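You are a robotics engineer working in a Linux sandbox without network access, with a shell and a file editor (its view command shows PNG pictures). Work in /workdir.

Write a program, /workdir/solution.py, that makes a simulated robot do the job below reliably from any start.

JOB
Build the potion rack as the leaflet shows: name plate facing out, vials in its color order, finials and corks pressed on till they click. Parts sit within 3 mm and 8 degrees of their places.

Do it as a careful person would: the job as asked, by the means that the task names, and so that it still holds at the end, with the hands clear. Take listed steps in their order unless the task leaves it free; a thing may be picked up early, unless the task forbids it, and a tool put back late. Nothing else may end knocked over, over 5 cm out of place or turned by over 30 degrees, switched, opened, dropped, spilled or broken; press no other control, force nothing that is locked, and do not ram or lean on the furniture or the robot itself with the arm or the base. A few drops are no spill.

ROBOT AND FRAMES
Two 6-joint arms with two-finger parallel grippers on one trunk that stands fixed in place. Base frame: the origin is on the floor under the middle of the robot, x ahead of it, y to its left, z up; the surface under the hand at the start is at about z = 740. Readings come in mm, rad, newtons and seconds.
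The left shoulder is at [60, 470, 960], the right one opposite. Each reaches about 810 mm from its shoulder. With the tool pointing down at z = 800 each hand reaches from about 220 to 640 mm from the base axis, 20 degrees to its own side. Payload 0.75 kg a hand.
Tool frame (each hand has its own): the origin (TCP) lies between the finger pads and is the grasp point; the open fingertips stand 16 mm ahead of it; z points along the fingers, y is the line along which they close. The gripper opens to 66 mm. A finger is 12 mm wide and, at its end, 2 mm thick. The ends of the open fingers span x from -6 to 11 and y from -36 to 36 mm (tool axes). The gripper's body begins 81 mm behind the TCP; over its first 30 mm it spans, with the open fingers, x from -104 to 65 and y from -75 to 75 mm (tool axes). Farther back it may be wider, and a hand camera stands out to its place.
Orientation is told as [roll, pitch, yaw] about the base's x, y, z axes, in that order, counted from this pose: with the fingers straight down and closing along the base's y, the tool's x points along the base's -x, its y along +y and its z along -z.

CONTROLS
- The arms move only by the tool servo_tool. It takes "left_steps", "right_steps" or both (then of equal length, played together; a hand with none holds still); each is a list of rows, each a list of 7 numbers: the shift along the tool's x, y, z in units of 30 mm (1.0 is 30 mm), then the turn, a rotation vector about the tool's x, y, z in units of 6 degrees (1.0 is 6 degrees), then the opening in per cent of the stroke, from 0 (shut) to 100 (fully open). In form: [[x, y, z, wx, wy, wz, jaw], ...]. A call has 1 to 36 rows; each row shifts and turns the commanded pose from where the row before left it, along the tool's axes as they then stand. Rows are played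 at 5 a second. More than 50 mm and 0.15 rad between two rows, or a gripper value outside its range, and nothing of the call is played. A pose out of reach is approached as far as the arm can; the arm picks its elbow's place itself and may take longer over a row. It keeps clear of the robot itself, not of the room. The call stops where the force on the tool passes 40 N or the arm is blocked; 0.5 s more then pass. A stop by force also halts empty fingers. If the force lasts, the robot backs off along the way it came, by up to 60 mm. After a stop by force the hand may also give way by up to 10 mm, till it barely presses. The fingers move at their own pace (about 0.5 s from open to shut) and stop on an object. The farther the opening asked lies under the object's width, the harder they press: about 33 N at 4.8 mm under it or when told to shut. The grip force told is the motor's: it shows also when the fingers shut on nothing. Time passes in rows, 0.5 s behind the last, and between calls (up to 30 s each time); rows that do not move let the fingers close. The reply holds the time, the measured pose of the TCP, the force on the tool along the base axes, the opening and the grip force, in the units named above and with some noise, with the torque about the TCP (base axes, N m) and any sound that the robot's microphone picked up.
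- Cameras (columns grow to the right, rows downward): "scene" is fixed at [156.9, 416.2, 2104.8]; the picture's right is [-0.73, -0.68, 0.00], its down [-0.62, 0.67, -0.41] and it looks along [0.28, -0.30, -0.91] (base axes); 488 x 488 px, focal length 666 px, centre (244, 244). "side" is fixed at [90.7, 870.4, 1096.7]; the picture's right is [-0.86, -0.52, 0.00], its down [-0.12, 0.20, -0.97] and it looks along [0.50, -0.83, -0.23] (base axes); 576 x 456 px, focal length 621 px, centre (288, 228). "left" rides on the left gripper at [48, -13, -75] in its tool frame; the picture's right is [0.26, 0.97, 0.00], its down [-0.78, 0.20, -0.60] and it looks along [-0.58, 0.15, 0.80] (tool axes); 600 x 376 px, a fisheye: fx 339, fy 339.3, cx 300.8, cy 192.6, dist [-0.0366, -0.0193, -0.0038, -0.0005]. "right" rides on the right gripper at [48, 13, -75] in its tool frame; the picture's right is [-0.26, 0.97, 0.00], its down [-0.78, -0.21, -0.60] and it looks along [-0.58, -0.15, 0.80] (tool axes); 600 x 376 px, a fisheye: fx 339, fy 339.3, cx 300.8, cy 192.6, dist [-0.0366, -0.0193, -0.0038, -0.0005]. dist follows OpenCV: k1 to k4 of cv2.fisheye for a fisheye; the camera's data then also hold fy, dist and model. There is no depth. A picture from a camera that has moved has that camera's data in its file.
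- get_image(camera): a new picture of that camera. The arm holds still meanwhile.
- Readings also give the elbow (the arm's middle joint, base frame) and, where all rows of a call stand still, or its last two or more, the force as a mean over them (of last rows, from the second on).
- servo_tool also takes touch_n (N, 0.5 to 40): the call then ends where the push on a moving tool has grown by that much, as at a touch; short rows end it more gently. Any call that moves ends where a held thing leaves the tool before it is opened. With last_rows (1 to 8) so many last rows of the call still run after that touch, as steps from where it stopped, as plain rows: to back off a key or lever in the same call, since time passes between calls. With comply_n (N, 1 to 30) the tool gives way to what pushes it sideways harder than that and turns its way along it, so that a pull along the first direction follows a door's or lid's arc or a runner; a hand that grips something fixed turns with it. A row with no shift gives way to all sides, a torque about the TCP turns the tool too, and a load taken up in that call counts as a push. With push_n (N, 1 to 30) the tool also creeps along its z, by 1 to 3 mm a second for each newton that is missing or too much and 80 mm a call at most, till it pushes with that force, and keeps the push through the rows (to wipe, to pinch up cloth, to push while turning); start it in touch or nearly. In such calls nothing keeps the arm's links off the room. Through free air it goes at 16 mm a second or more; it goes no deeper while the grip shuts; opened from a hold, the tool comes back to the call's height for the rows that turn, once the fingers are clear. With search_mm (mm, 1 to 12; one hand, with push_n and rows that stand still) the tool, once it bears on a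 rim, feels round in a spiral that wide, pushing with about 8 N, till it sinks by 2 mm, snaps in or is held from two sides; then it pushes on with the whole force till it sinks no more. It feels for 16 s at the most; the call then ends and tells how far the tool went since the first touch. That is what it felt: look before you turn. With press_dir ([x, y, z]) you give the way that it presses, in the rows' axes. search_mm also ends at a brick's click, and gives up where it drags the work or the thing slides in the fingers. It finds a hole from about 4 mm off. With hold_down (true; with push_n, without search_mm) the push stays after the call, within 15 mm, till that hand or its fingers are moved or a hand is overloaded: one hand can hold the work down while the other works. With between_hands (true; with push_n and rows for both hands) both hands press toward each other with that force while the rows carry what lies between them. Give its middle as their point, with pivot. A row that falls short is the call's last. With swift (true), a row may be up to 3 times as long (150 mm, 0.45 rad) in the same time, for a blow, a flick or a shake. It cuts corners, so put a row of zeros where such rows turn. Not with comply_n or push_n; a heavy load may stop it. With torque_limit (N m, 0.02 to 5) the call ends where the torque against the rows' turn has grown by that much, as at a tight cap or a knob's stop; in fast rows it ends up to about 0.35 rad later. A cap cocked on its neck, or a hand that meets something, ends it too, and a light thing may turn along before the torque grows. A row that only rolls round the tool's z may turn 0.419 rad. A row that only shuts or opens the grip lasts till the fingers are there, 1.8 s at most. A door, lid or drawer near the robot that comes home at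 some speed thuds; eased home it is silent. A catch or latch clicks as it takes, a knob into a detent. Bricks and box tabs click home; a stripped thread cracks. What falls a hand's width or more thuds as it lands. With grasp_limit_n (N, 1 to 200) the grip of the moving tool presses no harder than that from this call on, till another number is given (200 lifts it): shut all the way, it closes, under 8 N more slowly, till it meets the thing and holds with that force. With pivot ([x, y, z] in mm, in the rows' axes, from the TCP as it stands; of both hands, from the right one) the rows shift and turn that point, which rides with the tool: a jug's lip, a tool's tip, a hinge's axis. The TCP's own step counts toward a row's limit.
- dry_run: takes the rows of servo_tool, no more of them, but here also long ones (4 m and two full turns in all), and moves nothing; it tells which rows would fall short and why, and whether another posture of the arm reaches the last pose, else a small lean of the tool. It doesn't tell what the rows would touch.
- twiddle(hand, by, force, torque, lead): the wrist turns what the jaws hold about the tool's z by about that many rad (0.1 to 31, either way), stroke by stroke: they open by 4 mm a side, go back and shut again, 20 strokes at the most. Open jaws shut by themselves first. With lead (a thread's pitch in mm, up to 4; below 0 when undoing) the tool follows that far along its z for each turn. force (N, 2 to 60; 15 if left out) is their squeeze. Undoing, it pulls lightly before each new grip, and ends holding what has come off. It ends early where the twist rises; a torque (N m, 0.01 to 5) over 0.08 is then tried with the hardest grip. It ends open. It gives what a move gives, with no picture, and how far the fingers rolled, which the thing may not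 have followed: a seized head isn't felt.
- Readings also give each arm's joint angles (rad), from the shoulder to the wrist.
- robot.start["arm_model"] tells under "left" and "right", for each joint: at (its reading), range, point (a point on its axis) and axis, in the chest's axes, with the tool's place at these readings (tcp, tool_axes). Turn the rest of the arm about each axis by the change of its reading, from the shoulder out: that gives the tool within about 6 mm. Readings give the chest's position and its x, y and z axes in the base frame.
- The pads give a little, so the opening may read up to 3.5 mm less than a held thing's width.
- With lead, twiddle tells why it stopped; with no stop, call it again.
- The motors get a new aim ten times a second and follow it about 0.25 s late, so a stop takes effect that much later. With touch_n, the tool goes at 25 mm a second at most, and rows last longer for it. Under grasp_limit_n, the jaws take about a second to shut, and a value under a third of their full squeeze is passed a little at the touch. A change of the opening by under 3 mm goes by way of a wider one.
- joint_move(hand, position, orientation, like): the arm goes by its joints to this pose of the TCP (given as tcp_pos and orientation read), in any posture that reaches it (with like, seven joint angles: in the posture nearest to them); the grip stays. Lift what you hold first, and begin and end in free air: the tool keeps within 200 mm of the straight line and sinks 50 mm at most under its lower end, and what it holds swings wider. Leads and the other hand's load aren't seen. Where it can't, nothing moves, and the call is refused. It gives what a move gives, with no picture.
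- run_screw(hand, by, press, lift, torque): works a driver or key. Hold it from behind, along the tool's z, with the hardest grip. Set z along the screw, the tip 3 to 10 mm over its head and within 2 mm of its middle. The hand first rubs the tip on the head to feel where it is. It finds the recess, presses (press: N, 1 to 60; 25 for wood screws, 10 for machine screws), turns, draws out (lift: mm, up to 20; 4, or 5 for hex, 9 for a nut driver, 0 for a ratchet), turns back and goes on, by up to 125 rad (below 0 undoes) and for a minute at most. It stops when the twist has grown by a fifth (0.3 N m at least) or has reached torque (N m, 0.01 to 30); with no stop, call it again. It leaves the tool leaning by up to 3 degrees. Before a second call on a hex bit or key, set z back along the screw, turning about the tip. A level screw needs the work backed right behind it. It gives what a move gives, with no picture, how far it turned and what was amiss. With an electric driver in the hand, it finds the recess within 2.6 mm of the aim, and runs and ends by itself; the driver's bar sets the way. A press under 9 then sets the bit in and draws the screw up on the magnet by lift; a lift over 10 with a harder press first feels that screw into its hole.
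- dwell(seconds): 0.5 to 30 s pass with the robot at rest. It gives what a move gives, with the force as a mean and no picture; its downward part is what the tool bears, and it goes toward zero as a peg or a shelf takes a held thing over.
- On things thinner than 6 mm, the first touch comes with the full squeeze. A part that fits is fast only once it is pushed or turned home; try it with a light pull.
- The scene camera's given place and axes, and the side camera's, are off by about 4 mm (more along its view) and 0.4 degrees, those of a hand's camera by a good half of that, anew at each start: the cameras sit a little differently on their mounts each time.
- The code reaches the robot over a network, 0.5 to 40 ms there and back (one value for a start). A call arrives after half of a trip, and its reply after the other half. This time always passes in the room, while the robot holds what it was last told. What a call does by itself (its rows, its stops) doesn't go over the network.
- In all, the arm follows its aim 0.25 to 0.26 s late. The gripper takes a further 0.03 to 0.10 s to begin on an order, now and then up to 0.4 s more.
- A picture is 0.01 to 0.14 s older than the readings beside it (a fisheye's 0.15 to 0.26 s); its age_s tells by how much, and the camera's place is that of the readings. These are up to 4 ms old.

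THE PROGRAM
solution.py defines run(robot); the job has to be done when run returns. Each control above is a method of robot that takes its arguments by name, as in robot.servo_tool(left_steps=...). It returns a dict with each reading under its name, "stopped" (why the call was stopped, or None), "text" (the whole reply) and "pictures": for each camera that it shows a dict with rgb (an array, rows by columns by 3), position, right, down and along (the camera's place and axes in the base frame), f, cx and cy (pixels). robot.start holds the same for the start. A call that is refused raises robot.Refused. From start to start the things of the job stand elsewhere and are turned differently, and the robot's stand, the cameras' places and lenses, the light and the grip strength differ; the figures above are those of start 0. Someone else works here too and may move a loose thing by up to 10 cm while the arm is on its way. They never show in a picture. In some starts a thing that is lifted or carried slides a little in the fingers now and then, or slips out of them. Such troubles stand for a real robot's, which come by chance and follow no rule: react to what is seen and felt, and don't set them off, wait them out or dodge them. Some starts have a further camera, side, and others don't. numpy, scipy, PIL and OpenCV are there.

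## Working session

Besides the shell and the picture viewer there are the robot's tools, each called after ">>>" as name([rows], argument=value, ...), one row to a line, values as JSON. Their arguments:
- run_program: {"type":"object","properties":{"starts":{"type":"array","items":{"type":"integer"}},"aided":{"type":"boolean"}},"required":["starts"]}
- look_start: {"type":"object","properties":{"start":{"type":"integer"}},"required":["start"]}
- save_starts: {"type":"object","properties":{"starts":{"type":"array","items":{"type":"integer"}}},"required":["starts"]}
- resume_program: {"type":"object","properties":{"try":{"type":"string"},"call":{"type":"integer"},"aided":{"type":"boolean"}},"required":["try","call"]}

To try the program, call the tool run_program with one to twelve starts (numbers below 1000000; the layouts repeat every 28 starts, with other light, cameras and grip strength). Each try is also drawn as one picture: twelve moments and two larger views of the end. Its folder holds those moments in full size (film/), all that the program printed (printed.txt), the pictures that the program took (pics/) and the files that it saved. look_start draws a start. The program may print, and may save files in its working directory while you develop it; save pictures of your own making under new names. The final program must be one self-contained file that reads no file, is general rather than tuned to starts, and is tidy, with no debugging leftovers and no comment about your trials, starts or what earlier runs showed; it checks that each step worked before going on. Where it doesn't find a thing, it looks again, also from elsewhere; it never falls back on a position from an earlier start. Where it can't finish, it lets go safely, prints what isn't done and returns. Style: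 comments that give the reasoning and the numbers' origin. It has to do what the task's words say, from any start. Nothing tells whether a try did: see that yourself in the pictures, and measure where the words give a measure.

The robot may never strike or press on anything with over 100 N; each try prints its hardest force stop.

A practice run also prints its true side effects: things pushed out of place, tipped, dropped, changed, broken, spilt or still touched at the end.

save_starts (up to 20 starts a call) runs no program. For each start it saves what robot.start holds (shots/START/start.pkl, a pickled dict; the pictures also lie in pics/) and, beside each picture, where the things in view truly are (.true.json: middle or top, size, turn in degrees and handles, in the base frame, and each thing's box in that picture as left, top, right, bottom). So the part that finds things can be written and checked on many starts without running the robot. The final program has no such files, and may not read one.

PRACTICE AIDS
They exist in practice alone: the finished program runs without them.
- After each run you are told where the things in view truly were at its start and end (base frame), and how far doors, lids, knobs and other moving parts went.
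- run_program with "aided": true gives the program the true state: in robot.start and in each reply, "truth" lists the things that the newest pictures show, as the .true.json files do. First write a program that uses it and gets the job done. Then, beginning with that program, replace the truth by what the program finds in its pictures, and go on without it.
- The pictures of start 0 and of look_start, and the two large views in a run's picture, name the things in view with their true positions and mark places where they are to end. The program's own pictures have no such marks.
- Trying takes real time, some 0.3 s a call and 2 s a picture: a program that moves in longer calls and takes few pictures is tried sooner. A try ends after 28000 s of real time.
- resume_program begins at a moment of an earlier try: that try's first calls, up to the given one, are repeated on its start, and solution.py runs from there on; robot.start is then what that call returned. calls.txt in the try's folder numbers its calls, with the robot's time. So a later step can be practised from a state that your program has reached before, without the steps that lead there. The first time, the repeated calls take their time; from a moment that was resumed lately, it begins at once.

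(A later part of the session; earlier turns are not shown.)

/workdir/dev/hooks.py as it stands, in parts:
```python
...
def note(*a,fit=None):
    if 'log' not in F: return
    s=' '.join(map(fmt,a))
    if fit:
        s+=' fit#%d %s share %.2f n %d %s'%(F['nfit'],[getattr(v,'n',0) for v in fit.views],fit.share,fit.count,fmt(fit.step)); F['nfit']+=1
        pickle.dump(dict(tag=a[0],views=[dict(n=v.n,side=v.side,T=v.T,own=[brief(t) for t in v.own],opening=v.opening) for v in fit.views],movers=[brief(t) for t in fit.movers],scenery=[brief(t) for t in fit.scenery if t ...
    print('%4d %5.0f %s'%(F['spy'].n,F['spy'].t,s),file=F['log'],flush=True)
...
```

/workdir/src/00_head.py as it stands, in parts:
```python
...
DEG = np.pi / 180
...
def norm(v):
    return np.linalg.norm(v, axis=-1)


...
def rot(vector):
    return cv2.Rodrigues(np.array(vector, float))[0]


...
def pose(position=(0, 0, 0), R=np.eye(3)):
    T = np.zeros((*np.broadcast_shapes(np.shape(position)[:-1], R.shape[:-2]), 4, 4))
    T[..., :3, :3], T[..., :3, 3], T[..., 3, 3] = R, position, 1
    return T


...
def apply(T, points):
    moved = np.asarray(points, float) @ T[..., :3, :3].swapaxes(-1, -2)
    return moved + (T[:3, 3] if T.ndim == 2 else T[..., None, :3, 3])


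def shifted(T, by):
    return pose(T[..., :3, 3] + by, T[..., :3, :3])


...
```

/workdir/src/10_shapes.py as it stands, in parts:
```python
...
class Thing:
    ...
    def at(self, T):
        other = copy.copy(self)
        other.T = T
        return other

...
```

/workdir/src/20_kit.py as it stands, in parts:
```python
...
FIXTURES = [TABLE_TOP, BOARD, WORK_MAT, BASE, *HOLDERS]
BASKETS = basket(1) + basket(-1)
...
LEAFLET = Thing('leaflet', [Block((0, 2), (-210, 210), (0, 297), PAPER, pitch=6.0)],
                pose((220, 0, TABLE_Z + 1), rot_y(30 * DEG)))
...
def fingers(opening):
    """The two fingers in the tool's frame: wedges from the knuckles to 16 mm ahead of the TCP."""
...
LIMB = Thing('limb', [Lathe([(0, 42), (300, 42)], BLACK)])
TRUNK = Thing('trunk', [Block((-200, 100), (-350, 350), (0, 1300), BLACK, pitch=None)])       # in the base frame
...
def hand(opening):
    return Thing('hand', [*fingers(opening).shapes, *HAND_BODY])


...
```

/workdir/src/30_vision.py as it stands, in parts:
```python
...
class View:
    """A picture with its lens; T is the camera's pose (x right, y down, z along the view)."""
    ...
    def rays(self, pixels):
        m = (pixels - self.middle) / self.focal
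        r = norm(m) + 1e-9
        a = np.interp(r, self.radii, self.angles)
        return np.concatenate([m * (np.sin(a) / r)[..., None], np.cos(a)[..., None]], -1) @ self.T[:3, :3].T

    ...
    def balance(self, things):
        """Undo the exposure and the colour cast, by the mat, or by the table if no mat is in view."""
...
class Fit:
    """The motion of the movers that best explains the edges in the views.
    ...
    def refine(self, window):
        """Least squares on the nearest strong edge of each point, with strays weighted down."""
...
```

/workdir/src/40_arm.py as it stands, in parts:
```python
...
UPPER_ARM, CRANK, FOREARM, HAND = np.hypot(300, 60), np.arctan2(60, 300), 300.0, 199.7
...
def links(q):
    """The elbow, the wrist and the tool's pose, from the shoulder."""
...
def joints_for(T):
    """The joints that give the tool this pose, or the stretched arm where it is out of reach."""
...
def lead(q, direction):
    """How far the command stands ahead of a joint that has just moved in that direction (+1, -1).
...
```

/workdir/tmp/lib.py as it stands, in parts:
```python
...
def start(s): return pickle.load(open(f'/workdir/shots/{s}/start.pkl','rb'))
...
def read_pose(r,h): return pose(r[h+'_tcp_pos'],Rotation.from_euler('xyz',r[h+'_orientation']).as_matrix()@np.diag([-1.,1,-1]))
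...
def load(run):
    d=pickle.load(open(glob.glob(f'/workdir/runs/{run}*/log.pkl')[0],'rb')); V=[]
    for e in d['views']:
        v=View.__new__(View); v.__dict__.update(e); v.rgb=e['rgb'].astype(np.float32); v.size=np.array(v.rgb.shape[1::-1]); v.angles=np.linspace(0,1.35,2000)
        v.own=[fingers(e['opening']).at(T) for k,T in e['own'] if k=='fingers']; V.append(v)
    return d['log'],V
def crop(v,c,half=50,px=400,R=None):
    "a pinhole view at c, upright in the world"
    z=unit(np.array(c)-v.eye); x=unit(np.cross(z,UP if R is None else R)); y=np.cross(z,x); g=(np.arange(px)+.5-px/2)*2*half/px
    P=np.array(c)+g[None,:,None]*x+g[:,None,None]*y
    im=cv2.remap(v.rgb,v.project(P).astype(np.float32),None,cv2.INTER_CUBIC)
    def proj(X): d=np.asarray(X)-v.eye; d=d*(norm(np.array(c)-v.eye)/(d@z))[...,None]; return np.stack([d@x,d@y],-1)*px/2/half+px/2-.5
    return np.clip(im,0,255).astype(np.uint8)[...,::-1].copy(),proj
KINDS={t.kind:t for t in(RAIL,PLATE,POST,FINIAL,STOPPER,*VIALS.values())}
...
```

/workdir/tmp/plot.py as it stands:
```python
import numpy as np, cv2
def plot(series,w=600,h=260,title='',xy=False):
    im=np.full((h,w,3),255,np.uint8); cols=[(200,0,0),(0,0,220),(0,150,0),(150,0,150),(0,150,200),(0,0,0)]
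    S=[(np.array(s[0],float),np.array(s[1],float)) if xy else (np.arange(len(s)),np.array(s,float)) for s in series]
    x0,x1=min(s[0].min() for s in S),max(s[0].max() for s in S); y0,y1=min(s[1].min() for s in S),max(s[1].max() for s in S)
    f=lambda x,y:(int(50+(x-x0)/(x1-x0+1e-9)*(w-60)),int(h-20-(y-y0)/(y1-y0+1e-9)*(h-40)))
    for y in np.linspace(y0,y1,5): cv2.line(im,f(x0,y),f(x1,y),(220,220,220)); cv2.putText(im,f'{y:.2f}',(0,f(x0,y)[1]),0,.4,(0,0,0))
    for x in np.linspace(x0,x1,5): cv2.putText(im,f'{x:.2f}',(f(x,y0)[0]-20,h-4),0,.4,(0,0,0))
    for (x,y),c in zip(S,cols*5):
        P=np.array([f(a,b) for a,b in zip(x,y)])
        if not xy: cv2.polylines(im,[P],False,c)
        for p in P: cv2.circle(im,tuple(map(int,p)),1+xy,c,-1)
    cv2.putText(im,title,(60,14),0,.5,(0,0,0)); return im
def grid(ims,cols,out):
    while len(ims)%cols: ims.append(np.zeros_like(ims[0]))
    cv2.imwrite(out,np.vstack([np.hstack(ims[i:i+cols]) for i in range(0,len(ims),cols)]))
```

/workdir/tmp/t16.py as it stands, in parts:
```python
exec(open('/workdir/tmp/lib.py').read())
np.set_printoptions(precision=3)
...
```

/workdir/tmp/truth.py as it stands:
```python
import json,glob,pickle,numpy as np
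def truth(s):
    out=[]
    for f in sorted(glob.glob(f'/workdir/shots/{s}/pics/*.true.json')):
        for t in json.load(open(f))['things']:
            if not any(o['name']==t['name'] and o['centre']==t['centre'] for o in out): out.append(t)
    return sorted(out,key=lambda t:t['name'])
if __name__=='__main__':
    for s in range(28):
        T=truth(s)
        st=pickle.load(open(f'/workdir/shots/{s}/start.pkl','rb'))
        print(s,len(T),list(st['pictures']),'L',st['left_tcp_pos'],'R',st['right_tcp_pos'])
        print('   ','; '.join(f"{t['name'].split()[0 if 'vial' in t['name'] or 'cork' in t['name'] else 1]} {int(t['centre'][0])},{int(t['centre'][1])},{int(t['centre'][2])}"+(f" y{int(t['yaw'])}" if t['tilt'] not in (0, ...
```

```bash
cd /workdir; cat runs/012_start4/log.txt; cat > tmp/fitview.py <<'E'
exec(open('/workdir/tmp/lib.py').read())
def unpickle(f):
    f=open(f,'rb')
    while True:
        try: yield pickle.load(f)
        except (EOFError,pickle.UnpicklingError): return
def rundir(r): return glob.glob(f'/workdir/runs/{r}*')[0]
def thing_of(kind,T,opening=66):
    K={**KINDS,'leaflet':LEAFLET,'trunk':TRUNK,'limb':LIMB}
    return (fingers(opening) if kind=='fingers' else hand(round(opening)) if kind=='hand' else K[kind]).at(T)
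def view_of(r,d,things=()):
    f=glob.glob(f"{rundir(r)}/pics/{d['n']:03d}_{d['side']}.png")[0]; p=json.load(open(f[:-3]+'json')); p['rgb']=cv2.imread(f)[...,::-1]
    v=View(p); v.T=d['T']; v.own=[thing_of(k,T,d['opening']) for k,T in d['own']]; v.n=d['n']; v.side=d['side']; v.balance([*FIXTURES,*things]); return v
def fit_of(r,k):
    d=list(unpickle(rundir(r)+'/fits.pkl'))[k]; op=min(d['openings'])
    sc=[*FIXTURES,*BASKETS,*[thing_of(*t,op) for t in d['scenery']]]
    return [view_of(r,v,sc) for v in d['views']],[thing_of(*t) for t in d['movers']],sc,d['pivot'],d['cov'],d['step']
def tiles(r,k,half=55,px=400,refit=True):
    V,M,S,p,cov,step=fit_of(r,k); f=Fit(V,M,S,p,cov); out=[]
    if not refit: f.step=step
    c=apply(f.M,M[0].centre)
    for v in V:
        im,proj=crop(v,c,half,px); im=(255*(im/255)**.8).astype(np.uint8)
        g=copy.copy(f); g.views=[v]; keep=f.step.copy(); g.refine(1.0)
        if hasattr(g,'found'):
            P=v.eye+v.rays(g.pixels)*100
            for q,ok in zip(proj(P),g.found): cv2.circle(im,tuple(np.rint(q).astype(int)),1,(0,255,0) if ok else (0,0,255),-1)
        cv2.putText(im,f'#{k} {v.n}{v.side[0]} {g.share:.2f}',(3,14),0,.45,(0,255,255)); out.append(im)
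    return out
def sheet(T,cols=4):
    T=T+[np.zeros_like(T[0])]*(-len(T)%cols); return np.vstack([np.hstack(T[i:i+cols]) for i in range(0,len(T),cols)])
if __name__=='__main__':
    T=[t for k in sys.argv[3:] for t in tiles(sys.argv[1],int(k),float(sys.argv[2]))]; cv2.imwrite('/workdir/tmp/a.png',sheet(T,min(4,len(T))))
E
python3 tmp/fitview.py 012 55 1 2 3 4
```

```text
   3     5   look left share 0.88 n 558 [3.3 -1.2 -0.5 | 1.2 -4.3 -4.2]
  17    30   look right share 0.91 n 497 [-2.3 3.1 2.2 | -1.7 -2.2 0.9]
  19    33   look right share 0.83 n 862 [-2.1 -1.3 0.1 | 0.1 -0.2 -0.1]
  30    51 == PLAN plate [90.0 -205.0 771.0] tilt 0 right cost 0.6 pick [90.0 -210.2 787.9] h90 t14 put [-40.0 -5.2 794.9] h90 t14 SEAT 0.0s
  31    68 NUDGED left [-1.2 1.1 -0.7]
  32    68 confirm plate fit#0 [32] share 0.85 n 39 [-1.1 -0.2 -0.0 | 0.0 0.0 -0.3]
  33    70 NUDGED left [-1.2 1.1 -0.7]
  33    70 at [-1.2 1.5 0.3 | 0.0 0.2 0.1]
  34    71 NUDGED left [-1.2 1.1 -0.7]
  34    71 gripped 3.60
  35    75 NUDGED left [-1.2 1.1 -0.6]
  36    76 NUDGED left [-1.2 1.1 -0.6]
  37    76   look right share 0.96 n 52 [-0.1 0.4 0.2 | 0.1 0.1 -0.0]
  39    79   look left share 0.95 n 517 [-1.3 1.3 -2.0 | 0.3 0.4 0.0]
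  40    86 NUDGED right [-0.7 -0.4 -2.2]
  41    86 measure plate 2 fit#1 [39, 41] share 0.69 n 57 [-0.8 -0.7 -4.6 | 3.0 3.0 0.1]
  41    86 is [-0.9 0.5 9.7 | 3.1 2.9 0.2]
  44    90 NUDGED left [-0.3 0.9 -1.3]
  45    91 NUDGED left [-0.5 1.0 -1.3]
  46    92 NUDGED left [-0.5 1.0 -1.5]
  47    92 NUDGED left [-0.6 1.1 -1.7]
  48    94 NUDGED left [-0.3 1.0 -1.7]
  48    94 hover 6.3 [4.0 3.9 9.2 | 0.9 -0.9 0.0]
  49    95 NUDGED left [-0.4 1.0 -1.9]
  49    95 dip [3.0 1.6 -3.5 | -0.0 -0.3 0.2] [-6.4 -7.7 5.3]
  50    96 NUDGED left [-0.5 1.1 -2.1]
  51    97 NUDGED left [-0.4 1.2 -2.5]
  51    97 press 4 [1.0 -0.2 2.2 | 0.3 -0.1 -0.4] [1.6 1.4 12.3]
  52    98 NUDGED left [-0.4 1.2 -2.6]
  53    98   look right share 0.94 n 47 [-0.0 0.0 0.0 | 0.0 0.0 -0.0]
  55   104 measure plate 1 fit#2 [55] share 0.75 n 27 [-0.1 -0.6 3.3 | 1.6 0.0 0.1]
  55   104 is [0.6 -0.1 5.7 | 2.0 -0.0 -0.4]
  57   107 press 4 [1.9 1.2 5.5 | 0.4 -0.2 -0.1] [-4.7 -6.8 15.4]
  59   108   look right share 0.93 n 51 [-0.0 0.0 0.0 | 0.0 0.0 -0.0]
  60   108 measure plate 1 fit#3 [60] share 0.83 n 29 [0.1 0.5 -1.0 | 0.2 -0.1 0.2]
  60   108 is [1.9 1.7 4.8 | 0.5 -0.1 0.1]
  62   111 press 4 [1.7 1.3 4.3 | 0.3 -0.3 0.1] [-1.5 -1.9 19.3]
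  64   112   look right share 0.94 n 51 [-0.0 0.0 0.0 | 0.0 0.0 -0.0]
  65   112 measure plate 1 fit#4 [65] share 0.85 n 23 [0.1 -0.0 -0.4 | 0.2 -0.0 0.1]
  65   112 is [1.7 1.3 4.3 | 0.5 -0.2 0.2]
  66   114 NUDGED left [-0.5 0.6 -1.4]
  67   115 NUDGED left [-0.5 0.7 -1.5]
  67   115 press 4 [1.7 1.5 3.9 | 0.5 -0.4 0.1] [0.6 -0.7 17.7]
  68   116 NUDGED left [-0.5 0.7 -1.6]
  69   116   look right share 0.94 n 58 [-0.0 0.0 0.0 | 0.0 0.0 -0.0]
  70   116 measure plate 1 fit#5 [70] share 0.78 n 28 [-0.0 -0.7 1.4 | 1.6 -0.0 0.3]
  70   116 is [1.6 1.6 5.5 | 2.1 -0.4 0.2]
  71   118 NUDGED left [-0.6 1.0 -1.7]
  72   119 NUDGED left [-0.6 1.0 -1.8]
  72   119 press 4 [1.8 1.5 5.0 | 0.6 -0.4 0.2] [-4.1 -5.7 20.3]
  73   120 NUDGED left [-0.7 1.1 -1.8]
  74   120   look right share 0.91 n 52 [-0.0 0.0 0.0 | 0.0 0.0 -0.0]
  75   120 measure plate 1 fit#6 [75] share 0.70 n 23 [0.0 -0.4 0.0 | 1.5 -0.0 0.2]
  75   120 is [1.8 1.8 5.4 | 2.2 -0.5 0.4]
  76   123 NUDGED left [-0.7 1.2 -2.1]
  77   124 NUDGED left [-0.8 1.2 -2.1]
  77   124 press 4 [1.7 1.4 5.1 | 1.0 -0.8 0.2] [-2.1 -2.1 15.2]
  78   125 NUDGED left [-0.8 1.2 -2.2]
  79   125   look right share 0.94 n 58 [-0.0 0.0 0.0 | 0.0 0.0 -0.0]
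  80   125 measure plate 1 fit#7 [80] share 0.74 n 28 [-0.1 0.5 2.3 | -1.3 -0.0 0.1]
  80   125 is [1.1 0.8 7.5 | 0.4 -1.6 0.3]
  81   128 NUDGED left [-1.0 1.3 -2.2]
  82   129 NUDGED left [-1.0 1.3 -2.3]
  83   130 NUDGED left [-1.0 1.3 -2.3]
  84   130 NUDGED left [-1.1 1.3 -2.4]
  85   131 NUDGED left [-1.1 1.3 -2.4]
  86   132 NUDGED left [-1.1 1.3 -2.5]
  87   133 NUDGED left [-1.1 1.4 -2.5]
  87   133 hover 2.4 [-0.7 -1.3 -0.4 | 0.4 -0.7 -0.0]
  88   135 NUDGED left [-1.1 1.4 -2.6]
  88   135 dip [-0.9 -1.7 -0.8 | 0.2 -0.7 0.1] [2.8 4.2 11.3]
  89   135   look right share 0.81 n 56 [-0.0 0.0 0.0 | 0.0 0.0 -0.0]
  90   135 measure plate 1 fit#8 [90] share 0.79 n 38 [0.0 0.3 0.5 | 0.2 -0.0 0.1]
  90   135 is [-0.9 -1.2 7.7 | 0.4 -0.7 0.2]
  91   137 NUDGED left [-1.2 1.4 -2.7]
  92   138 NUDGED left [-1.0 1.2 -3.0]
  93   139 NUDGED left [-1.0 1.2 -3.0]
  94   140 NUDGED left [-1.0 1.2 -3.1]
  95   141 NUDGED left [-1.0 1.2 -3.1]
  96   142 NUDGED left [-1.0 1.3 -3.1]
  97   143 NUDGED left [-1.0 1.3 -3.2]
  97   143 hover 9.7 [2.8 3.0 14.6 | 0.9 -0.6 -0.3]
  98   144 NUDGED left [-1.1 1.3 -3.2]
  98   144 dip [-0.0 -0.1 -1.0 | 0.0 -0.0 -0.5] [3.6 3.4 16.9]
  99   144   look right share 0.95 n 59 [-0.0 0.0 0.0 | 0.0 0.0 -0.0]
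 100   144 measure plate 1 fit#9 [100] share 0.80 n 28 [-0.0 -0.9 -1.1 | 3.4 -0.1 0.0]
 100   144 is [-0.0 0.5 5.8 | 3.5 -0.1 -0.5]
 101   148 NUDGED left [-1.1 1.3 -3.3]
 102   149 NUDGED left [-1.1 1.3 -3.4]
 102   149 press 4 [-5.3 -5.4 -1.0 | 0.5 -0.7 0.5] [1.0 1.3 11.1]
 103   150 NUDGED left [-1.1 1.3 -3.4]
 104   150   look right share 0.68 n 52 [-0.0 0.0 0.0 | 0.0 0.0 -0.0]
 105   150 measure plate 1 fit#10 [105] share 0.79 n 26 [-0.0 0.6 0.4 | 0.5 0.0 0.1]
 105   150 is [-5.4 -4.7 -0.5 | 1.2 -1.1 0.6]
 106   151 NUDGED left [-1.1 1.3 -3.4]
 107   153 NUDGED left [-1.1 1.3 -3.5]
 109   153   look right share 0.60 n 62 [3.7 0.9 -1.2 | 0.2 -0.0 0.2]
 109   153 left [-4.4 -4.6 0.0 | 1.5 -0.4 0.9] fit#11 [108, 109] share 0.47 n 35 [1.2 -0.0 0.5 | 0.3 0.7 0.3]
 109   153 == PLAN plate [-44.5 -5.1 778.0] tilt 1 left cost 0.0 pick [-44.7 -2.5 796.1] h75 t1 put [-40.0 3.0 796.0] h0 t0 SEAT 0.0s
 110   158 NUDGED left [-1.2 1.3 -3.4]
 112   163   look left share 0.78 n 188 [2.0 0.4 -0.1 | 0.2 -0.0 0.4]
 112   163 confirm plate fit#12 [112] share 0.82 n 31 [4.4 -0.7 -0.0 | -0.0 0.0 0.1]
 114   166 at [0.0 -0.0 -0.4 | 0.1 0.5 0.1]
 115   167 gripped 3.80
 117   170 NUDGED right [-1.2 0.0 -1.0]
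 118   170   look left share 0.92 n 35 [-0.4 0.0 0.3 | -0.1 -0.0 -0.2]
 120   175   look right share 0.82 n 454 [1.4 -0.5 2.7 | 0.3 -0.2 -0.8]
 122   179   look right share 0.57 n 322 [1.8 0.3 -0.7 | 0.1 0.1 0.2]
 122   179 measure plate 2 fit#13 [120, 122] share 0.58 n 54 [-0.1 1.3 -0.2 | 0.7 -3.8 0.6]
 122   179 is [-0.3 1.6 13.7 | 0.6 -4.0 0.5]
 129   187 hover 5.0 [-2.4 2.5 -3.2 | 0.2 0.1 0.1]
 130   188 dip [-1.4 1.3 -0.2 | 0.3 0.3 0.2] [-5.3 3.6 4.7]
 131   188   look left share 0.97 n 32 [-0.2 0.0 0.1 | -0.0 -0.0 -0.1]
 133   192   look right share 0.83 n 429 [-1.3 1.3 0.9 | -0.1 -0.0 -0.2]
 133   192 measure plate 1 fit#14 [133] share 0.55 n 16 [-0.1 -4.0 -1.2 | -0.8 0.0 0.0]
 133   192 is [-1.6 -3.1 6.8 | -0.5 0.3 0.2]
 140   200 hover 1.4 [-0.3 -0.6 0.9 | -0.4 0.6 0.2]
 141   201 NUDGED right [0.4 1.5 0.4]
 141   201 dip [-0.2 -1.3 -1.5 | -0.2 0.8 0.2] [-5.7 6.4 4.7]
 142   201   look left share 0.97 n 30 [-0.0 0.0 0.0 | -0.0 -0.0 -0.0]
 143   201 measure plate 1 fit#15 [143] share 0.64 n 18 [0.0 -0.2 0.4 | 0.2 -0.0 -0.0]
 143   201 is [-0.2 -1.3 6.9 | 0.0 0.8 0.1]
 144   203 NUDGED right [0.4 1.6 0.4]
 144   203 hover 1.7 [-0.2 1.0 -0.6 | 0.1 0.2 0.1]
 145   204 NUDGED right [0.4 1.7 0.5]
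 145   204 dip [-0.7 1.8 -1.6 | 0.6 0.4 0.0] [2.4 -2.1 6.5]
 146   204   look left share 0.97 n 32 [-0.0 0.0 0.0 | -0.0 -0.0 -0.0]
 147   204 measure plate 1 fit#16 [147] share 0.67 n 22 [0.0 0.5 0.4 | 0.5 -0.0 -0.0]
 147   204 is [-0.7 2.6 6.8 | 1.0 0.4 0.0]
 148   206 NUDGED right [0.4 1.9 0.4]
 149   207 NUDGED right [0.4 1.9 0.4]
 150   208 NUDGED right [0.5 2.0 0.4]
 151   208 NUDGED right [0.5 2.0 0.4]
 152   209 NUDGED right [0.6 2.1 0.3]
 153   210 NUDGED right [0.6 2.1 0.3]
 154   211 NUDGED right [0.6 2.2 0.3]
 154   211 hover 3.1 [-1.3 1.8 -0.9 | 0.6 0.4 0.0]
 155   213 NUDGED right [0.6 2.2 0.2]
 155   213 dip [-1.0 1.0 -1.4 | 0.9 0.6 0.0] [1.0 -0.5 5.0]
 156   213   look left share 0.94 n 32 [-0.0 0.0 0.0 | -0.0 -0.0 -0.0]
 157   213 measure plate 1 fit#17 [157] share 0.61 n 19 [0.0 0.3 0.2 | 0.4 -0.0 -0.0]
 157   213 is [-1.0 1.5 6.8 | 1.2 0.5 0.0]
 158   214 NUDGED right [0.6 2.3 0.2]
 158   214 hover 0.5 [0.1 -0.1 -0.3 | -0.1 -0.1 -0.2]
 159   216 NUDGED right [0.5 2.3 0.2]
 159   216 dip [-0.5 -1.1 -1.6 | 0.2 0.4 -0.1] [-6.3 6.6 6.1]
 160   216   look left share 0.97 n 33 [-0.0 0.0 0.0 | -0.0 -0.0 -0.0]
 161   216 measure plate 1 fit#18 [161] share 0.57 n 17 [0.1 0.7 0.6 | 0.3 0.0 -0.0]
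 161   216 is [-0.5 -0.3 7.0 | 0.5 0.4 -0.1]
 162   217 NUDGED right [0.5 2.4 0.1]
 163   218 NUDGED right [0.5 2.4 0.1]
 163   218 hover 0.6 [-0.1 -0.2 0.6 | -0.1 -0.0 -0.1]
 164   220 NUDGED right [0.5 2.4 0.0]
 164   220 dip [-0.3 0.3 -1.0 | 0.3 0.3 -0.3] [-6.1 6.3 3.9]
 165   220   look left share 1.00 n 31 [-0.0 0.0 0.0 | -0.0 -0.0 -0.0]
 166   220 measure plate 1 fit#19 [166] share 0.64 n 18 [-0.0 0.2 -0.2 | 0.1 0.0 0.0]
 166   220 is [-0.3 0.6 6.8 | 0.3 0.3 -0.2]
 167   221 NUDGED right [0.5 2.4 0.0]
 168   222 NUDGED right [0.5 2.4 0.0]
 169   223 NUDGED right [0.5 2.5 -0.1]
 170   224 NUDGED right [0.5 2.5 -0.1]
 171   225 NUDGED right [0.5 2.5 -0.1]
 172   226 NUDGED right [0.5 2.5 -0.1]
 173   227 NUDGED right [0.5 2.5 -0.2]
 173   227 hover 4.6 [-1.5 3.6 -5.2 | 0.5 0.5 0.3]
 174   228 NUDGED right [0.5 2.5 -0.2]
 174   228 dip [-0.5 2.6 -1.3 | 0.5 0.5 0.1] [-5.1 4.3 5.2]
 175   228   look left share 0.94 n 31 [-0.0 0.0 0.0 | -0.0 -0.0 -0.0]
 176   228 measure plate 1 fit#20 [176] share 0.74 n 25 [0.0 0.2 0.0 | -0.1 -0.0 0.0]
 176   228 is [-0.5 2.8 6.7 | 0.3 0.5 0.2]
 177   230 NUDGED right [0.3 2.4 -0.3]
 178   231 NUDGED right [0.2 2.4 -0.3]
 179   232 NUDGED right [0.2 2.4 -0.3]
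 180   233 NUDGED right [0.2 2.4 -0.3]
 181   234 NUDGED right [0.2 2.5 -0.4]
 182   235 NUDGED right [0.2 2.5 -0.4]
 183   236 NUDGED right [0.2 2.5 -0.4]
 183   236 hover 2.6 [-1.2 1.4 -1.5 | 0.5 0.3 -0.0]
 184   237 NUDGED right [0.2 2.5 -0.5]
 184   237 dip [-0.6 1.7 -1.8 | 0.8 0.5 0.1] [-1.8 2.0 6.0]
 185   238 NUDGED right [0.2 2.5 -0.5]
 186   239 NUDGED right [0.2 2.5 -0.5]
 186   239 press 4 [0.0 -2.1 3.4 | -0.4 -0.2 0.1] [-7.6 7.5 15.3]
 187   240 NUDGED right [0.2 2.5 -0.5]
 188   240   look left share 0.97 n 30 [-0.0 0.0 0.0 | -0.0 -0.0 -0.0]
 189   240 measure plate 1 fit#21 [189] share 0.67 n 24 [0.0 -0.1 0.5 | 4.5 -0.0 -0.3]
 189   240 is [-0.0 -0.4 4.1 | 4.0 -0.2 -0.1]
 190   243 NUDGED right [0.2 2.5 -0.6]
 191   244 NUDGED right [0.2 2.5 -0.6]
 191   244 press 4 [0.5 -3.2 3.5 | -0.3 0.1 0.1] [-4.5 4.1 16.0]
 192   245 NUDGED right [0.2 2.5 -0.6]
 193   245   look left share 1.00 n 29 [-0.1 0.0 0.1 | -0.0 -0.0 -0.0]
 194   245 measure plate 1 fit#22 [194] share 0.61 n 20 [0.0 0.4 0.1 | 4.1 -0.0 -0.3]
 194   245 is [0.3 -1.2 3.9 | 3.8 0.0 -0.2]
 195   247 NUDGED right [0.1 2.5 -0.7]
 196   248 NUDGED right [0.1 2.5 -0.7]
 196   248 press 4 [0.0 -3.7 3.3 | -0.6 -0.2 -0.0] [-1.8 1.0 16.7]
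 197   249 NUDGED right [0.1 2.5 -0.7]
 197   249 !! SETBACK the plate doesn't go inTraceback (most recent call last):
  File "/workdir/tmp/fitview.py", line 33, in <module>
    T=[t for k in sys.argv[3:] for t in tiles(sys.argv[1],int(k),float(sys.argv[2]))]; cv2.imwrite('/workdir/tmp/a.png',sheet(T,min(4,len(T))))
                                        ~~~~~^^^^^^^^^^^^^^^^^^^^^^^^^^^^^^^^^^^^^^^
  File "/workdir/tmp/fitview.py", line 19, in tiles
    V,M,S,p,cov,step=fit_of(r,k); f=Fit(V,M,S,p,cov); out=[]
                     ~~~~~~^^^^^
  File "/workdir/tmp/fitview.py", line 17, in fit_of
    return [view_of(r,v,sc) for v in d['views']],[thing_of(*t) for t in d['movers']],sc,d['pivot'],d['cov'],d['step']
            ~~~~~~~^^^^^^^^
  File "/workdir/tmp/fitview.py", line 12, in view_of
    f=glob.glob(f"{rundir(r)}/pics/{d['n']:03d}_{d['side']}.png")[0]; p=json.load(open(f[:-3]+'json')); p['rgb']=cv2.imread(f)[...,::-1]
      ~~~~~~~~~~~~~~~~~~~~~~~~~~~~~~~~~~~~~~~~~~~~~~~~~~~~~~~~~~~^^^
IndexError: list index out of range
```

View /workdir/tmp/a.png

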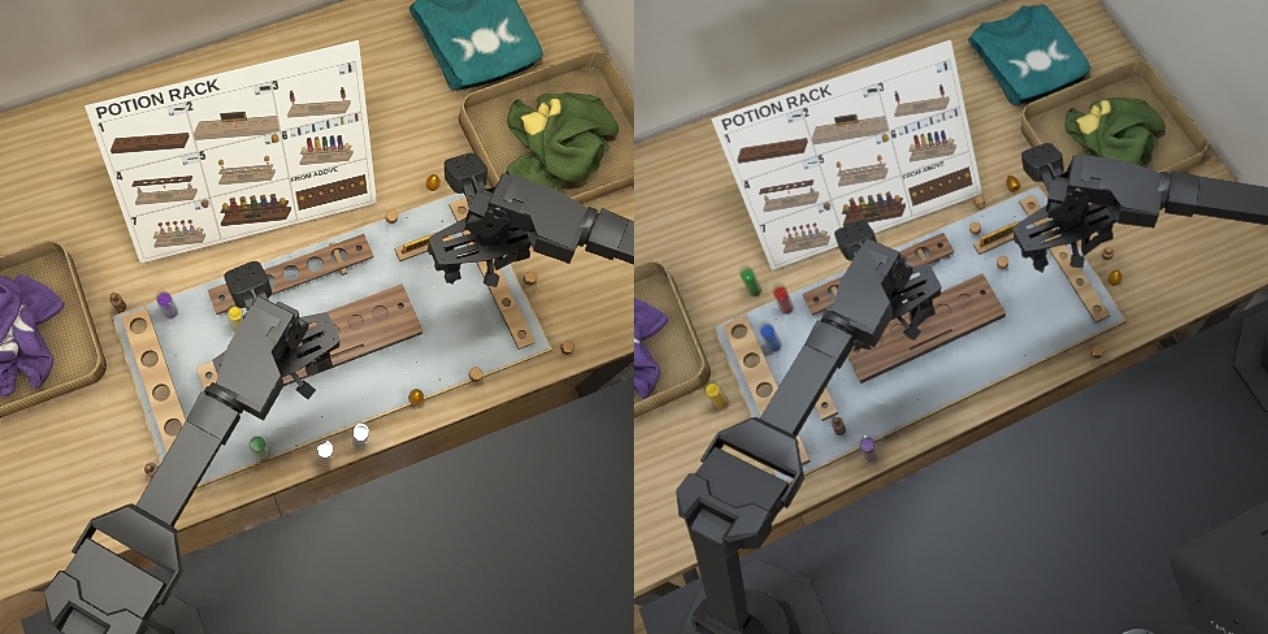

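```bash
cd /workdir; ls runs/012_start4/pics | grep png | tr '\n' ' '; head -50 runs/012_start4/calls.txt | cut -c1-150 | tail -22; cat > tmp/t42.py <<'E'
exec(open('tmp/fitview.py').read().split("if __name__")[0])
r=sys.argv[1]; side=sys.argv[2]; a,b=map(int,sys.argv[3:5])
C=list(unpickle(rundir(r)+'/calls.pkl')); st=start(4); sh=np.add(st['chest position'],st['arm_model'][side]['point'][1])
cmd=read_pose(st,side); q=joints_for(shifted(cmd,-sh)); c=q
for e in C:
    if e['name']!='servo_tool': continue
    q1=joints_for(shifted(read_pose(e['r'],side),-sh)); rows=e['args'].get(side+'_steps')
    for row in rows or []: cmd=cmd@pose(np.array(row[:3])*30,rot(np.array(row[3:6])*6*DEG))
    c1=joints_for(shifted(cmd,-sh))
    if a<=e['n']<=b and rows: print(e['n'],len(rows),'dcmd',(c1-c)/DEG,'dq',(q1-q)/DEG,'cmd-q',(c1-q1)/DEG,np.array(e['r'][side+'_ft_force']))
    q,c=q1,c1
print(q/DEG,lead(q,1)/DEG,lead(q,-1)/DEG)
E
python3 tmp/t42.py 012 right 33 98
```

```text
000_left.png 000_right.png 000_scene.png 000_side.png 003_left.png 006_left.png 008_left.png 010_left.png 013_left.png 015_left.png 018_left.png 020_right.png 023_right.png 025_right.png 027_right.png 030_right.png 032_right.png 035_right.png 036_scene.png 039_right.png 045_right.png 047_left.png 050_left.png 064_right.png 067_left.png 071_right.png 072_left.png 077_right.png 078_left.png 082_right.png 084_left.png 088_right.png 089_left.png 094_right.png 095_left.png 105_right.png 106_left.png 116_right.png 117_left.png 122_right.png 123_left.png 126_left.png 127_right.png 131_left.png 138_left.png 140_right.png 143_right.png 153_left.png 155_right.png 165_left.png 166_right.png 169_left.png 170_right.png 180_left.png 181_right.png 184_left.png 185_right.png 189_left.png 190_right.png 200_left.png 201_right.png 214_left.png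 215_right.png 219_left.png 220_right.png 29 50.7 s get_image
30 50.8 s get_image
31 67.5 s servo_tool
32 67.5 s get_image
33 69.8 s servo_tool
34 70.8 s servo_tool
35 74.9 s servo_tool
36 76.3 s servo_tool
37 76.3 s get_image
38 79.4 s servo_tool
39 79.4 s get_image
40 85.6 s servo_tool
41 85.6 s get_image
42 87.8 s servo_tool
43 88.7 s servo_tool
44 89.8 s servo_tool
45 90.7 s servo_tool
46 91.6 s servo_tool
47 92.5 s servo_tool
48 93.5 s servo_tool
49 94.8 s servo_tool
50 96.3 s servo_tool
33 7 dcmd [ 1.42  5.33  0.95  0.76 -6.23 -0.64] dq [ 1.3   5.06  0.64  0.85 -6.03 -0.31] cmd-q [-0.14 -0.15  1.18  0.08 -0.82 -0.48] [1.  0.7 2.1]
34 1 dcmd [0. 0. 0. 0. 0. 0.] dq [-0.09 -0.03  0.44  0.37 -0.79 -0.49] cmd-q [-0.05 -0.12  0.74 -0.29 -0.03  0.  ] [3.2 1.4 3.6]
35 18 dcmd [ 24.2    4.04 -16.47  -5.23   6.34  27.88] dq [ 24.08   4.3  -16.38  -5.72   6.77  27.74] cmd-q [ 0.07 -0.37  0.65  0.19 -0.45  0.14] [-6.7 -8.   0.4]
36 4 dcmd [ 0.07  1.68  0.39  0.83 -1.46 -0.72] dq [ 0.    1.85 -0.42  0.68 -1.29 -0.54] cmd-q [ 0.14 -0.55  1.46  0.34 -0.63 -0.03] [1.4 1.2 1.4]
42 7 dcmd [ 1.49  1.19 -3.91 -5.34  2.37  3.12] dq [ 1.44  0.92 -3.4  -5.11  2.29  2.93] cmd-q [ 0.16 -0.36  0.71  0.15 -0.41  0.06] [-7.2 -8.8  0.4]
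43 2 dcmd [ 0.   -0.    0.    0.76  0.   -0.64] dq [ 0.03  0.95 -1.31  0.46  0.51 -0.28] cmd-q [ 0.12 -1.31  2.03  0.45 -0.92 -0.29] [4.  4.2 0.3]
44 2 dcmd [-0.   -1.6   0.79 -0.    0.06  0.01] dq [-0.01 -0.48  1.24  0.13 -0.   -0.05] cmd-q [ 0.13 -2.43  1.58  0.32 -0.87 -0.23] [ 4.9  6.2 -1.9]
45 2 dcmd [-0.   -0.02 -1.02  0.   -0.02 -0.  ] dq [ 0.03  0.07 -1.64  0.03  0.44  0.04] cmd-q [ 0.1  -2.52  2.2   0.28 -1.33 -0.27] [-1.2 -1.5 -1.7]
46 2 dcmd [ 0.01  2.37  0.69 -0.49  0.01  0.62] dq [ 0.    0.11  1.89 -0.28 -0.85  0.29] cmd-q [ 0.1  -0.27  1.    0.08 -0.47  0.06] [1.6 1.9 3.5]
47 2 dcmd [-0.01 -2.73 -0.26  0.   -0.09 -0.01] dq [ 0.01 -0.66 -0.06  0.01  0.07 -0.  ] cmd-q [ 0.09 -2.34  0.8   0.07 -0.63  0.05] [ 0.3  0.  -3.5]
48 2 dcmd [-0.    0.    0.    0.   -0.73 -0.59] dq [ 0.02 -0.15 -1.19 -0.19 -0.06 -0.16] cmd-q [ 0.07 -2.2   1.99  0.26 -1.29 -0.38] [ 4.3  5.4 -0.5]
49 4 dcmd [ 0.01  3.43 -0.08  0.    0.03  0.  ] dq [-0.    1.4   0.26 -0.12 -0.53 -0.22] cmd-q [ 0.08 -0.16  1.65  0.38 -0.73 -0.16] [-6.4 -7.7  5.3]
50 5 dcmd [ 0.04 -3.03  2.88  0.22 -1.82  0.07] dq [-0.03 -1.25  2.63  0.3  -1.93  0.08] cmd-q [ 0.15 -1.95  1.9   0.31 -0.63 -0.17] [8.3 9.6 1.3]
51 3 dcmd [-0.07  2.71  0.06 -0.25  0.55  0.06] dq [-0.04 -0.12  0.6   0.07 -0.13  0.25] cmd-q [ 0.12  0.88  1.36 -0.02  0.05 -0.35] [ 1.6  1.4 12.3]
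52 2 dcmd [-0.12 -2.03  0.21  0.21 -0.71  0.26] dq [ 0.01 -0.2   0.37 -0.   -0.17  0.04] cmd-q [-0.01 -0.95  1.21  0.2  -0.5  -0.13] [1.5 0.9 1. ]
56 6 dcmd [ 0.61  3.72 -5.05 -1.55  3.58  0.94] dq [ 0.36  2.51 -5.1  -1.24  3.25  0.59] cmd-q [ 0.2   0.39  1.1  -0.07 -0.34  0.12] [-6.6 -9.4  8.2]
57 3 dcmd [-0.1   1.08  0.55  0.01  0.24 -0.2 ] dq [-0.01  0.45 -0.88  0.01  0.6  -0.02] cmd-q [ 0.12  1.02  2.54 -0.07 -0.69 -0.06] [-4.7 -6.8 15.4]
58 2 dcmd [-0.12 -1.79 -0.9   0.2   0.05 -0.03] dq [-0.01  0.48 -1.04  0.02  0.81 -0.  ] cmd-q [ 0.01 -1.25  2.68  0.11 -1.45 -0.09] [-4.6 -6.   3.2]
61 4 dcmd [ 0.23 -0.68  0.49 -0.41  0.06  0.47] dq [ 0.04 -0.01  0.01 -0.18  0.16  0.2 ] cmd-q [ 0.2  -1.91  3.16 -0.12 -1.55  0.18] [1.6 3.2 5.4]
62 3 dcmd [-0.1   2.55  0.92  0.07 -0.13 -0.2 ] dq [ 0.04 -0.16  0.41 -0.09 -0.4  -0.02] cmd-q [ 0.06  0.8   3.67  0.04 -1.28  0.  ] [-1.5 -1.9 19.3]
63 2 dcmd [-0.06 -1.57 -1.15  0.09  0.16 -0.09] dq [-0.01 -0.03 -0.01  0.05  0.08 -0.02] cmd-q [ 0.02 -0.73  2.53  0.08 -1.21 -0.06] [1.  0.4 5.7]
66 4 dcmd [ 0.21  1.28  0.5  -0.31  0.06  0.55] dq [ 0.11 -0.2   0.46 -0.3  -0.42  0.28] cmd-q [ 0.11  0.75  2.57  0.07 -0.73  0.2 ] [-3.8 -5.  14.6]
67 3 dcmd [-0.1   0.69  0.1   0.08  0.27 -0.2 ] dq [-0.03  0.14 -0.25  0.09  0.19 -0.04] cmd-q [ 0.04  1.31  2.93  0.05 -0.65  0.04] [ 0.6 -0.7 17.7]
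68 2 dcmd [-0.04 -1.88 -0.42  0.08 -0.46 -0.12] dq [ 0.01 -0.07  0.1  -0.02 -0.05  0.13] cmd-q [-0.01 -0.5   2.4   0.15 -1.07 -0.21] [3.7 4.1 9. ]
71 7 dcmd [ 0.53  4.07 -5.75 -1.32  4.26  1.38] dq [ 0.26  3.96 -8.07 -0.9   5.45  0.79] cmd-q [ 0.25 -0.39  4.72 -0.27 -2.26  0.38] [-5.9 -7.4 16.2]
72 3 dcmd [-0.1   0.54  1.53  0.09 -0.3  -0.18] dq [ 0.08 -1.01  2.08 -0.18 -1.29  0.01] cmd-q [ 0.08  1.17  4.17  0.01 -1.27  0.18] [-4.1 -5.7 20.3]
73 2 dcmd [-0.07 -2.16 -0.07  0.13 -0.6  -0.27] dq [ 0.01 -0.53  0.99 -0.01 -0.63 -0.03] cmd-q [-0.01 -0.47  3.11  0.14 -1.25 -0.05] [5.3 6.6 9.9]
76 12 dcmd [ 0.52  4.69 -7.   -1.24  4.96  1.14] dq [ 0.34  2.01 -4.08 -1.    2.72  0.65] cmd-q [ 0.17  2.21  0.18 -0.1   0.99  0.44] [-2.2 -2.9 15.9]
77 3 dcmd [-0.1   4.62 -6.74  0.12  4.68 -0.05] dq [ 0.03  0.15 -0.32 -0.09  0.25  0.11] cmd-q [ 0.05  6.67 -6.24  0.1   5.43  0.28] [-2.1 -2.1 15.2]
78 2 dcmd [-0.05 -5.47  6.63  0.05 -4.57 -0.32] dq [ 0.09 -3.57  7.27 -0.19 -4.74 -0.02] cmd-q [-0.09  4.77 -6.88  0.35  5.59 -0.02] [7.6 9.3 5.7]
81 8 dcmd [-0.36  1.01 -1.21  0.97  1.24  0.13] dq [-0.22 -0.19  0.45  1.02  0.57 -0.05] cmd-q [-0.23  5.97 -8.53  0.3   6.26  0.16] [-5.6 -6.8  2.9]
82 2 dcmd [-0.    0.27 -0.98 -0.57  0.27 -0.03] dq [ 0.01  0.59 -1.2  -0.05  0.86 -0.03] cmd-q [-0.24  5.64 -8.31 -0.22  5.66  0.16] [-6.5 -6.6  2.1]
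83 2 dcmd [-0.    0.82 -2.64 -0.05  0.82  0.28] dq [ 0.07  0.09 -0.61 -0.41 -0.06  0.27] cmd-q [ -0.31   6.37 -10.35   0.13   6.55   0.17] [-7.1 -8.4  1.7]
84 2 dcmd [-0.01 -0.53 -2.68  0.01  1.33  0.12] dq [-0.1  -0.09  0.3   0.07 -0.16 -0.13] cmd-q [ -0.22   5.94 -13.33   0.07   8.04   0.43] [ 0.7  1.5 -3.8]
85 2 dcmd [-0.   -0.   -0.29  0.    0.14  0.01] dq [ 0.02  0.08 -0.65 -0.1   0.57  0.09] cmd-q [ -0.24   5.85 -12.97   0.17   7.61   0.35] [ 0.7  1.1 -3. ]
86 2 dcmd [-0.    1.37 -3.35  0.37  1.38  0.19] dq [-0.04 -0.62  0.17  0.24 -0.79  0.2 ] cmd-q [ -0.2    7.84 -16.49   0.29   9.79   0.34] [ 9.2 10.8 -2.6]
87 2 dcmd [ 0.   -2.97  7.8   0.01 -2.98 -0.84] dq [ 0.01  0.24  0.5  -0.07  0.49 -0.29] cmd-q [-0.21  4.64 -9.18  0.37  6.31 -0.22] [ 7.1  9.3 -1.1]
88 4 dcmd [ 0.01  1.88  1.72 -0.02 -0.84 -0.08] dq [ 0.01 -0.31  1.45 -0.03 -0.96 -0.14] cmd-q [-0.21  6.84 -8.91  0.38  6.43 -0.15] [ 2.8  4.2 11.3]
91 9 dcmd [-0.09  3.39 -9.53  0.16  5.48  0.75] dq [-0.03  2.86 -6.11  0.11  3.87  0.23] cmd-q [ -0.28   7.36 -12.32   0.44   8.04   0.36] [-6.2 -7.9  0.2]
92 2 dcmd [-0.01 -2.38  0.    0.03 -0.03 -0.  ] dq [-0.02  1.1  -3.34  0.03  2.06  0.47] cmd-q [-0.27  3.88 -8.99  0.44  5.94 -0.11] [ 2.7  3.1 -2.9]
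93 2 dcmd [ 0.01  1.45  0.   -0.02  0.02 -0.37] dq [-0.09  0.06 -4.51  0.08  2.5  -0.37] cmd-q [-0.17  5.27 -4.47  0.34  3.46 -0.1 ] [-7.6 -9.1  4.2]
94 2 dcmd [ 0.01  2.29  0.   -0.02  0.41  0.59] dq [-0.01 -0.64  7.17  0.01 -4.17  0.13] cmd-q [ -0.16   8.21 -11.64   0.31   8.03   0.36] [ 2.7  4.8 12. ]
95 2 dcmd [-0.01 -2.71  0.    0.04 -0.03 -0.76] dq [ 0.02  0.63 -3.29 -0.05  2.28 -0.05] cmd-q [-0.2   4.87 -8.35  0.4   5.72 -0.34] [-3.7 -5.3 -0.3]
96 2 dcmd [ 0.01  2.61  0.   -0.02 -0.41 -0.04] dq [-0.03 -0.15  2.27  0.15 -1.81 -0.48] cmd-q [ -0.16   7.63 -10.62   0.23   7.12   0.09] [-5.4 -7.   9.2]
97 2 dcmd [-0.01 -2.43  0.    0.02  0.37  0.51] dq [-0.    0.41 -4.31 -0.1   2.77  0.79] cmd-q [-0.17  4.79 -6.32  0.35  4.71 -0.19] [0.1 0.5 0.5]
98 4 dcmd [ 0.02  4.46  0.   -0.03  0.04  0.  ] dq [ 0.07 -1.42  6.48 -0.07 -4.06  0.1 ] cmd-q [ -0.22  10.66 -12.79   0.39   8.81  -0.29] [ 3.6  3.4 16.9]
[ 70.88  21.46 103.76 -31.95  36.6   66.81] [0.1  0.46 0.42 0.15 0.15 0.2 ] [-0.1  -1.   -0.38 -0.15 -0.15 -0.2 ]
```

```bash
cd /workdir; cat > tmp/t43.py <<'E'
exec(open('tmp/fitview.py').read().split("if __name__")[0])
r=sys.argv[1]; side=sys.argv[2]; a,b=map(int,sys.argv[3:5])
C=list(unpickle(rundir(r)+'/calls.pkl')); st=start(4); sh=np.add(st['chest position'],st['arm_model'][side]['point'][1]); print(sh,st['arm_model'][side]['range'])
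cmd=read_pose(st,side); q=joints_for(shifted(cmd,-sh)); c=q
for e in C:
    if e['name']!='servo_tool': continue
    T=read_pose(e['r'],side); q1=joints_for(shifted(T,-sh)); rows=e['args'].get(side+'_steps'); j=np.array(e['r'][side+'_joint angles'])[[0,1,3,4,5,6]]
    for row in rows or []: cmd=cmd@pose(np.array(row[:3])*30,rot(np.array(row[3:6])*6*DEG))
    c1=joints_for(shifted(cmd,-sh))
    if a<=e['n']<=b: print(e['n'],len(rows or []),'q',q1/DEG,'|j|-|q|',(abs(j)-abs(q1))/DEG,'wrist %.1f cmd %.1f'%(norm(links(q1)[1]),norm(apply(cmd,(0,0,-HAND))-sh)))
E
python3 tmp/t43.py 012 right 31 53; python3 tmp/t43.py 012 right 128 146
```

```text
[  59.8 -470.2  960. ] [[-3.05433, 3.05433], [-1.81514, 1.22173], [0.0, 0.0], [0.03491, 3.10669], [-3.05433, 3.05433], [-1.8326, 2.19911], [-3.05433, 3.05433]]
31 16 q [ 23.37  50.22  53.71  17.19  70.52 110.59] |j|-|q| [-0.05 -0.15  0.21 -0.   -0.1  -0.18] wrist 564.9 cmd 563.3
33 7 q [ 24.67  55.29  54.35  18.04  64.49 110.28] |j|-|q| [-0.09  0.    0.02  0.06  0.03 -0.1 ] wrist 563.7 cmd 561.4
34 1 q [ 24.57  55.26  54.79  18.41  63.7  109.79] |j|-|q| [-0.05  0.03 -0.08 -0.02  0.13 -0.07] wrist 562.8 cmd 561.4
35 18 q [ 48.66  59.55  38.42  12.69  70.46 137.53] |j|-|q| [ 0.04 -0.08  0.26  0.03 -0.16 -0.02] wrist 589.1 cmd 588.3
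36 4 q [ 48.66  61.4   37.99  13.38  69.18 136.99] |j|-|q| [ 0.04 -0.09  0.22  0.03 -0.19 -0.11] wrist 589.6 cmd 587.8
38 0 q [ 48.66  61.42  38.18  13.44  69.1  136.92] |j|-|q| [ 0.04  0.    0.09 -0.04 -0.11 -0.04] wrist 589.4 cmd 587.8
40 0 q [ 48.7   61.48  38.23  13.34  69.04 137.09] |j|-|q| [ 0.   -0.    0.04  0.07 -0.11 -0.21] wrist 589.3 cmd 587.8
42 7 q [ 50.14  62.4   34.84   8.23  71.33 140.02] |j|-|q| [-0.06 -0.01  0.06  0.08 -0.11 -0.1 ] wrist 593.2 cmd 592.4
43 2 q [ 50.17  63.36  33.52   8.69  71.84 139.73] |j|-|q| [ 0.02 -0.04  0.17  0.02 -0.16 -0.16] wrist 594.6 cmd 592.4
44 2 q [ 50.16  62.88  34.76   8.82  71.84 139.68] |j|-|q| [ 0.03  0.04  0.13  0.06 -0.16 -0.11] wrist 593.3 cmd 591.5
45 2 q [ 50.19  62.94  33.12   8.85  72.28 139.72] |j|-|q| [-0.   -0.15  0.4  -0.03 -0.26 -0.03] wrist 595.0 cmd 592.7
46 2 q [ 50.2   63.06  35.01   8.57  71.42 140.01] |j|-|q| [-0.    0.03 -0.    0.03 -0.03 -0.04] wrist 593.0 cmd 591.9
47 2 q [ 50.2   62.4   34.95   8.58  71.49 140.01] |j|-|q| [-0.01 -0.    0.05  0.02 -0.1  -0.03] wrist 593.1 cmd 592.2
48 2 q [ 50.22  62.25  33.77   8.39  71.43 139.85] |j|-|q| [-0.03 -0.03  0.21  0.09 -0.15 -0.16] wrist 594.3 cmd 592.2
49 4 q [ 50.22  63.65  34.03   8.27  70.9  139.63] |j|-|q| [-0.03 -0.05  0.29  0.04 -0.2  -0.12] wrist 594.1 cmd 592.3
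50 5 q [ 50.19  62.4   36.65   8.57  68.97 139.71] |j|-|q| [ 0.   -0.12  0.36  0.14 -0.28 -0.14] wrist 591.2 cmd 588.9
51 3 q [ 50.15  62.28  37.25   8.64  68.84 139.96] |j|-|q| [-0.07 -0.06  0.16  0.07 -0.15 -0.04] wrist 590.5 cmd 588.8
52 2 q [ 50.15  62.08  37.62   8.64  68.67 140.  ] |j|-|q| [ 0.04 -0.2   0.37  0.07 -0.26 -0.09] wrist 590.0 cmd 588.6
[  59.8 -470.2  960. ] [[-3.05433, 3.05433], [-1.81514, 1.22173], [0.0, 0.0], [0.03491, 3.10669], [-3.05433, 3.05433], [-1.8326, 2.19911], [-3.05433, 3.05433]]
128 0 q [ 40.69  16.07 111.58  35.98  31.16 -59.23] |j|-|q| [-0.01  0.03 -0.08 -0.05  0.07  0.07] wrist 388.4 cmd 408.0
129 0 q [ 40.67  16.05 111.62  36.09  31.13 -59.34] |j|-|q| [ 0.01  0.05 -0.12 -0.17  0.1  -0.04] wrist 388.3 cmd 408.0
130 0 q [ 40.67  16.03 111.6   36.06  31.15 -59.31] |j|-|q| [ 0.01  0.07 -0.11 -0.13  0.07 -0.  ] wrist 388.3 cmd 408.0
132 16 q [ 70.76  21.02 104.3  -31.89  36.48  66.8 ] |j|-|q| [ 0.06  0.06 -0.08  0.02  0.02  0.  ] wrist 417.2 cmd 434.0
134 0 q [ 70.8   21.04 104.26 -32.07  36.46  66.97] |j|-|q| [ 0.02  0.04 -0.15 -0.16  0.03 -0.17] wrist 417.3 cmd 434.0
135 0 q [ 70.8   21.05 104.23 -32.06  36.49  66.96] |j|-|q| [ 0.02  0.15 -0.12 -0.14  0.12 -0.15] wrist 417.4 cmd 434.0
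136 0 q [ 70.79  21.14 104.12 -32.04  36.5   66.94] |j|-|q| [ 0.02  0.06 -0.02 -0.13  0.12 -0.13] wrist 417.8 cmd 434.0
137 0 q [ 70.8   21.16 104.07 -32.02  36.53  66.91] |j|-|q| [ 0.02  0.04 -0.08 -0.11  0.08 -0.11] wrist 418.0 cmd 434.0
138 0 q [ 70.77  21.16 104.04 -31.87  36.51  66.76] |j|-|q| [ 0.05  0.04 -0.05  0.05  0.11  0.05] wrist 418.1 cmd 434.0
139 0 q [ 70.77  21.16 104.02 -31.85  36.53  66.74] |j|-|q| [ 0.04  0.04 -0.02  0.06  0.08  0.07] wrist 418.3 cmd 434.0
140 0 q [ 70.77  21.18 103.98 -31.84  36.54  66.72] |j|-|q| [0.05 0.02 0.01 0.08 0.08 0.09] wrist 418.4 cmd 434.0
141 0 q [ 70.77  21.19 103.95 -31.82  36.56  66.7 ] |j|-|q| [ 0.05  0.01 -0.08  0.09  0.05  0.11] wrist 418.5 cmd 434.0
144 0 q [ 70.77  21.2  103.93 -31.82  36.57  66.7 ] |j|-|q| [ 0.04 -0.   -0.05  0.1   0.04  0.11] wrist 418.6 cmd 434.0
145 0 q [ 70.81  21.19 103.97 -32.03  36.52  66.91] |j|-|q| [ 0.    0.13 -0.1  -0.12  0.1  -0.1 ] wrist 418.4 cmd 434.0
```

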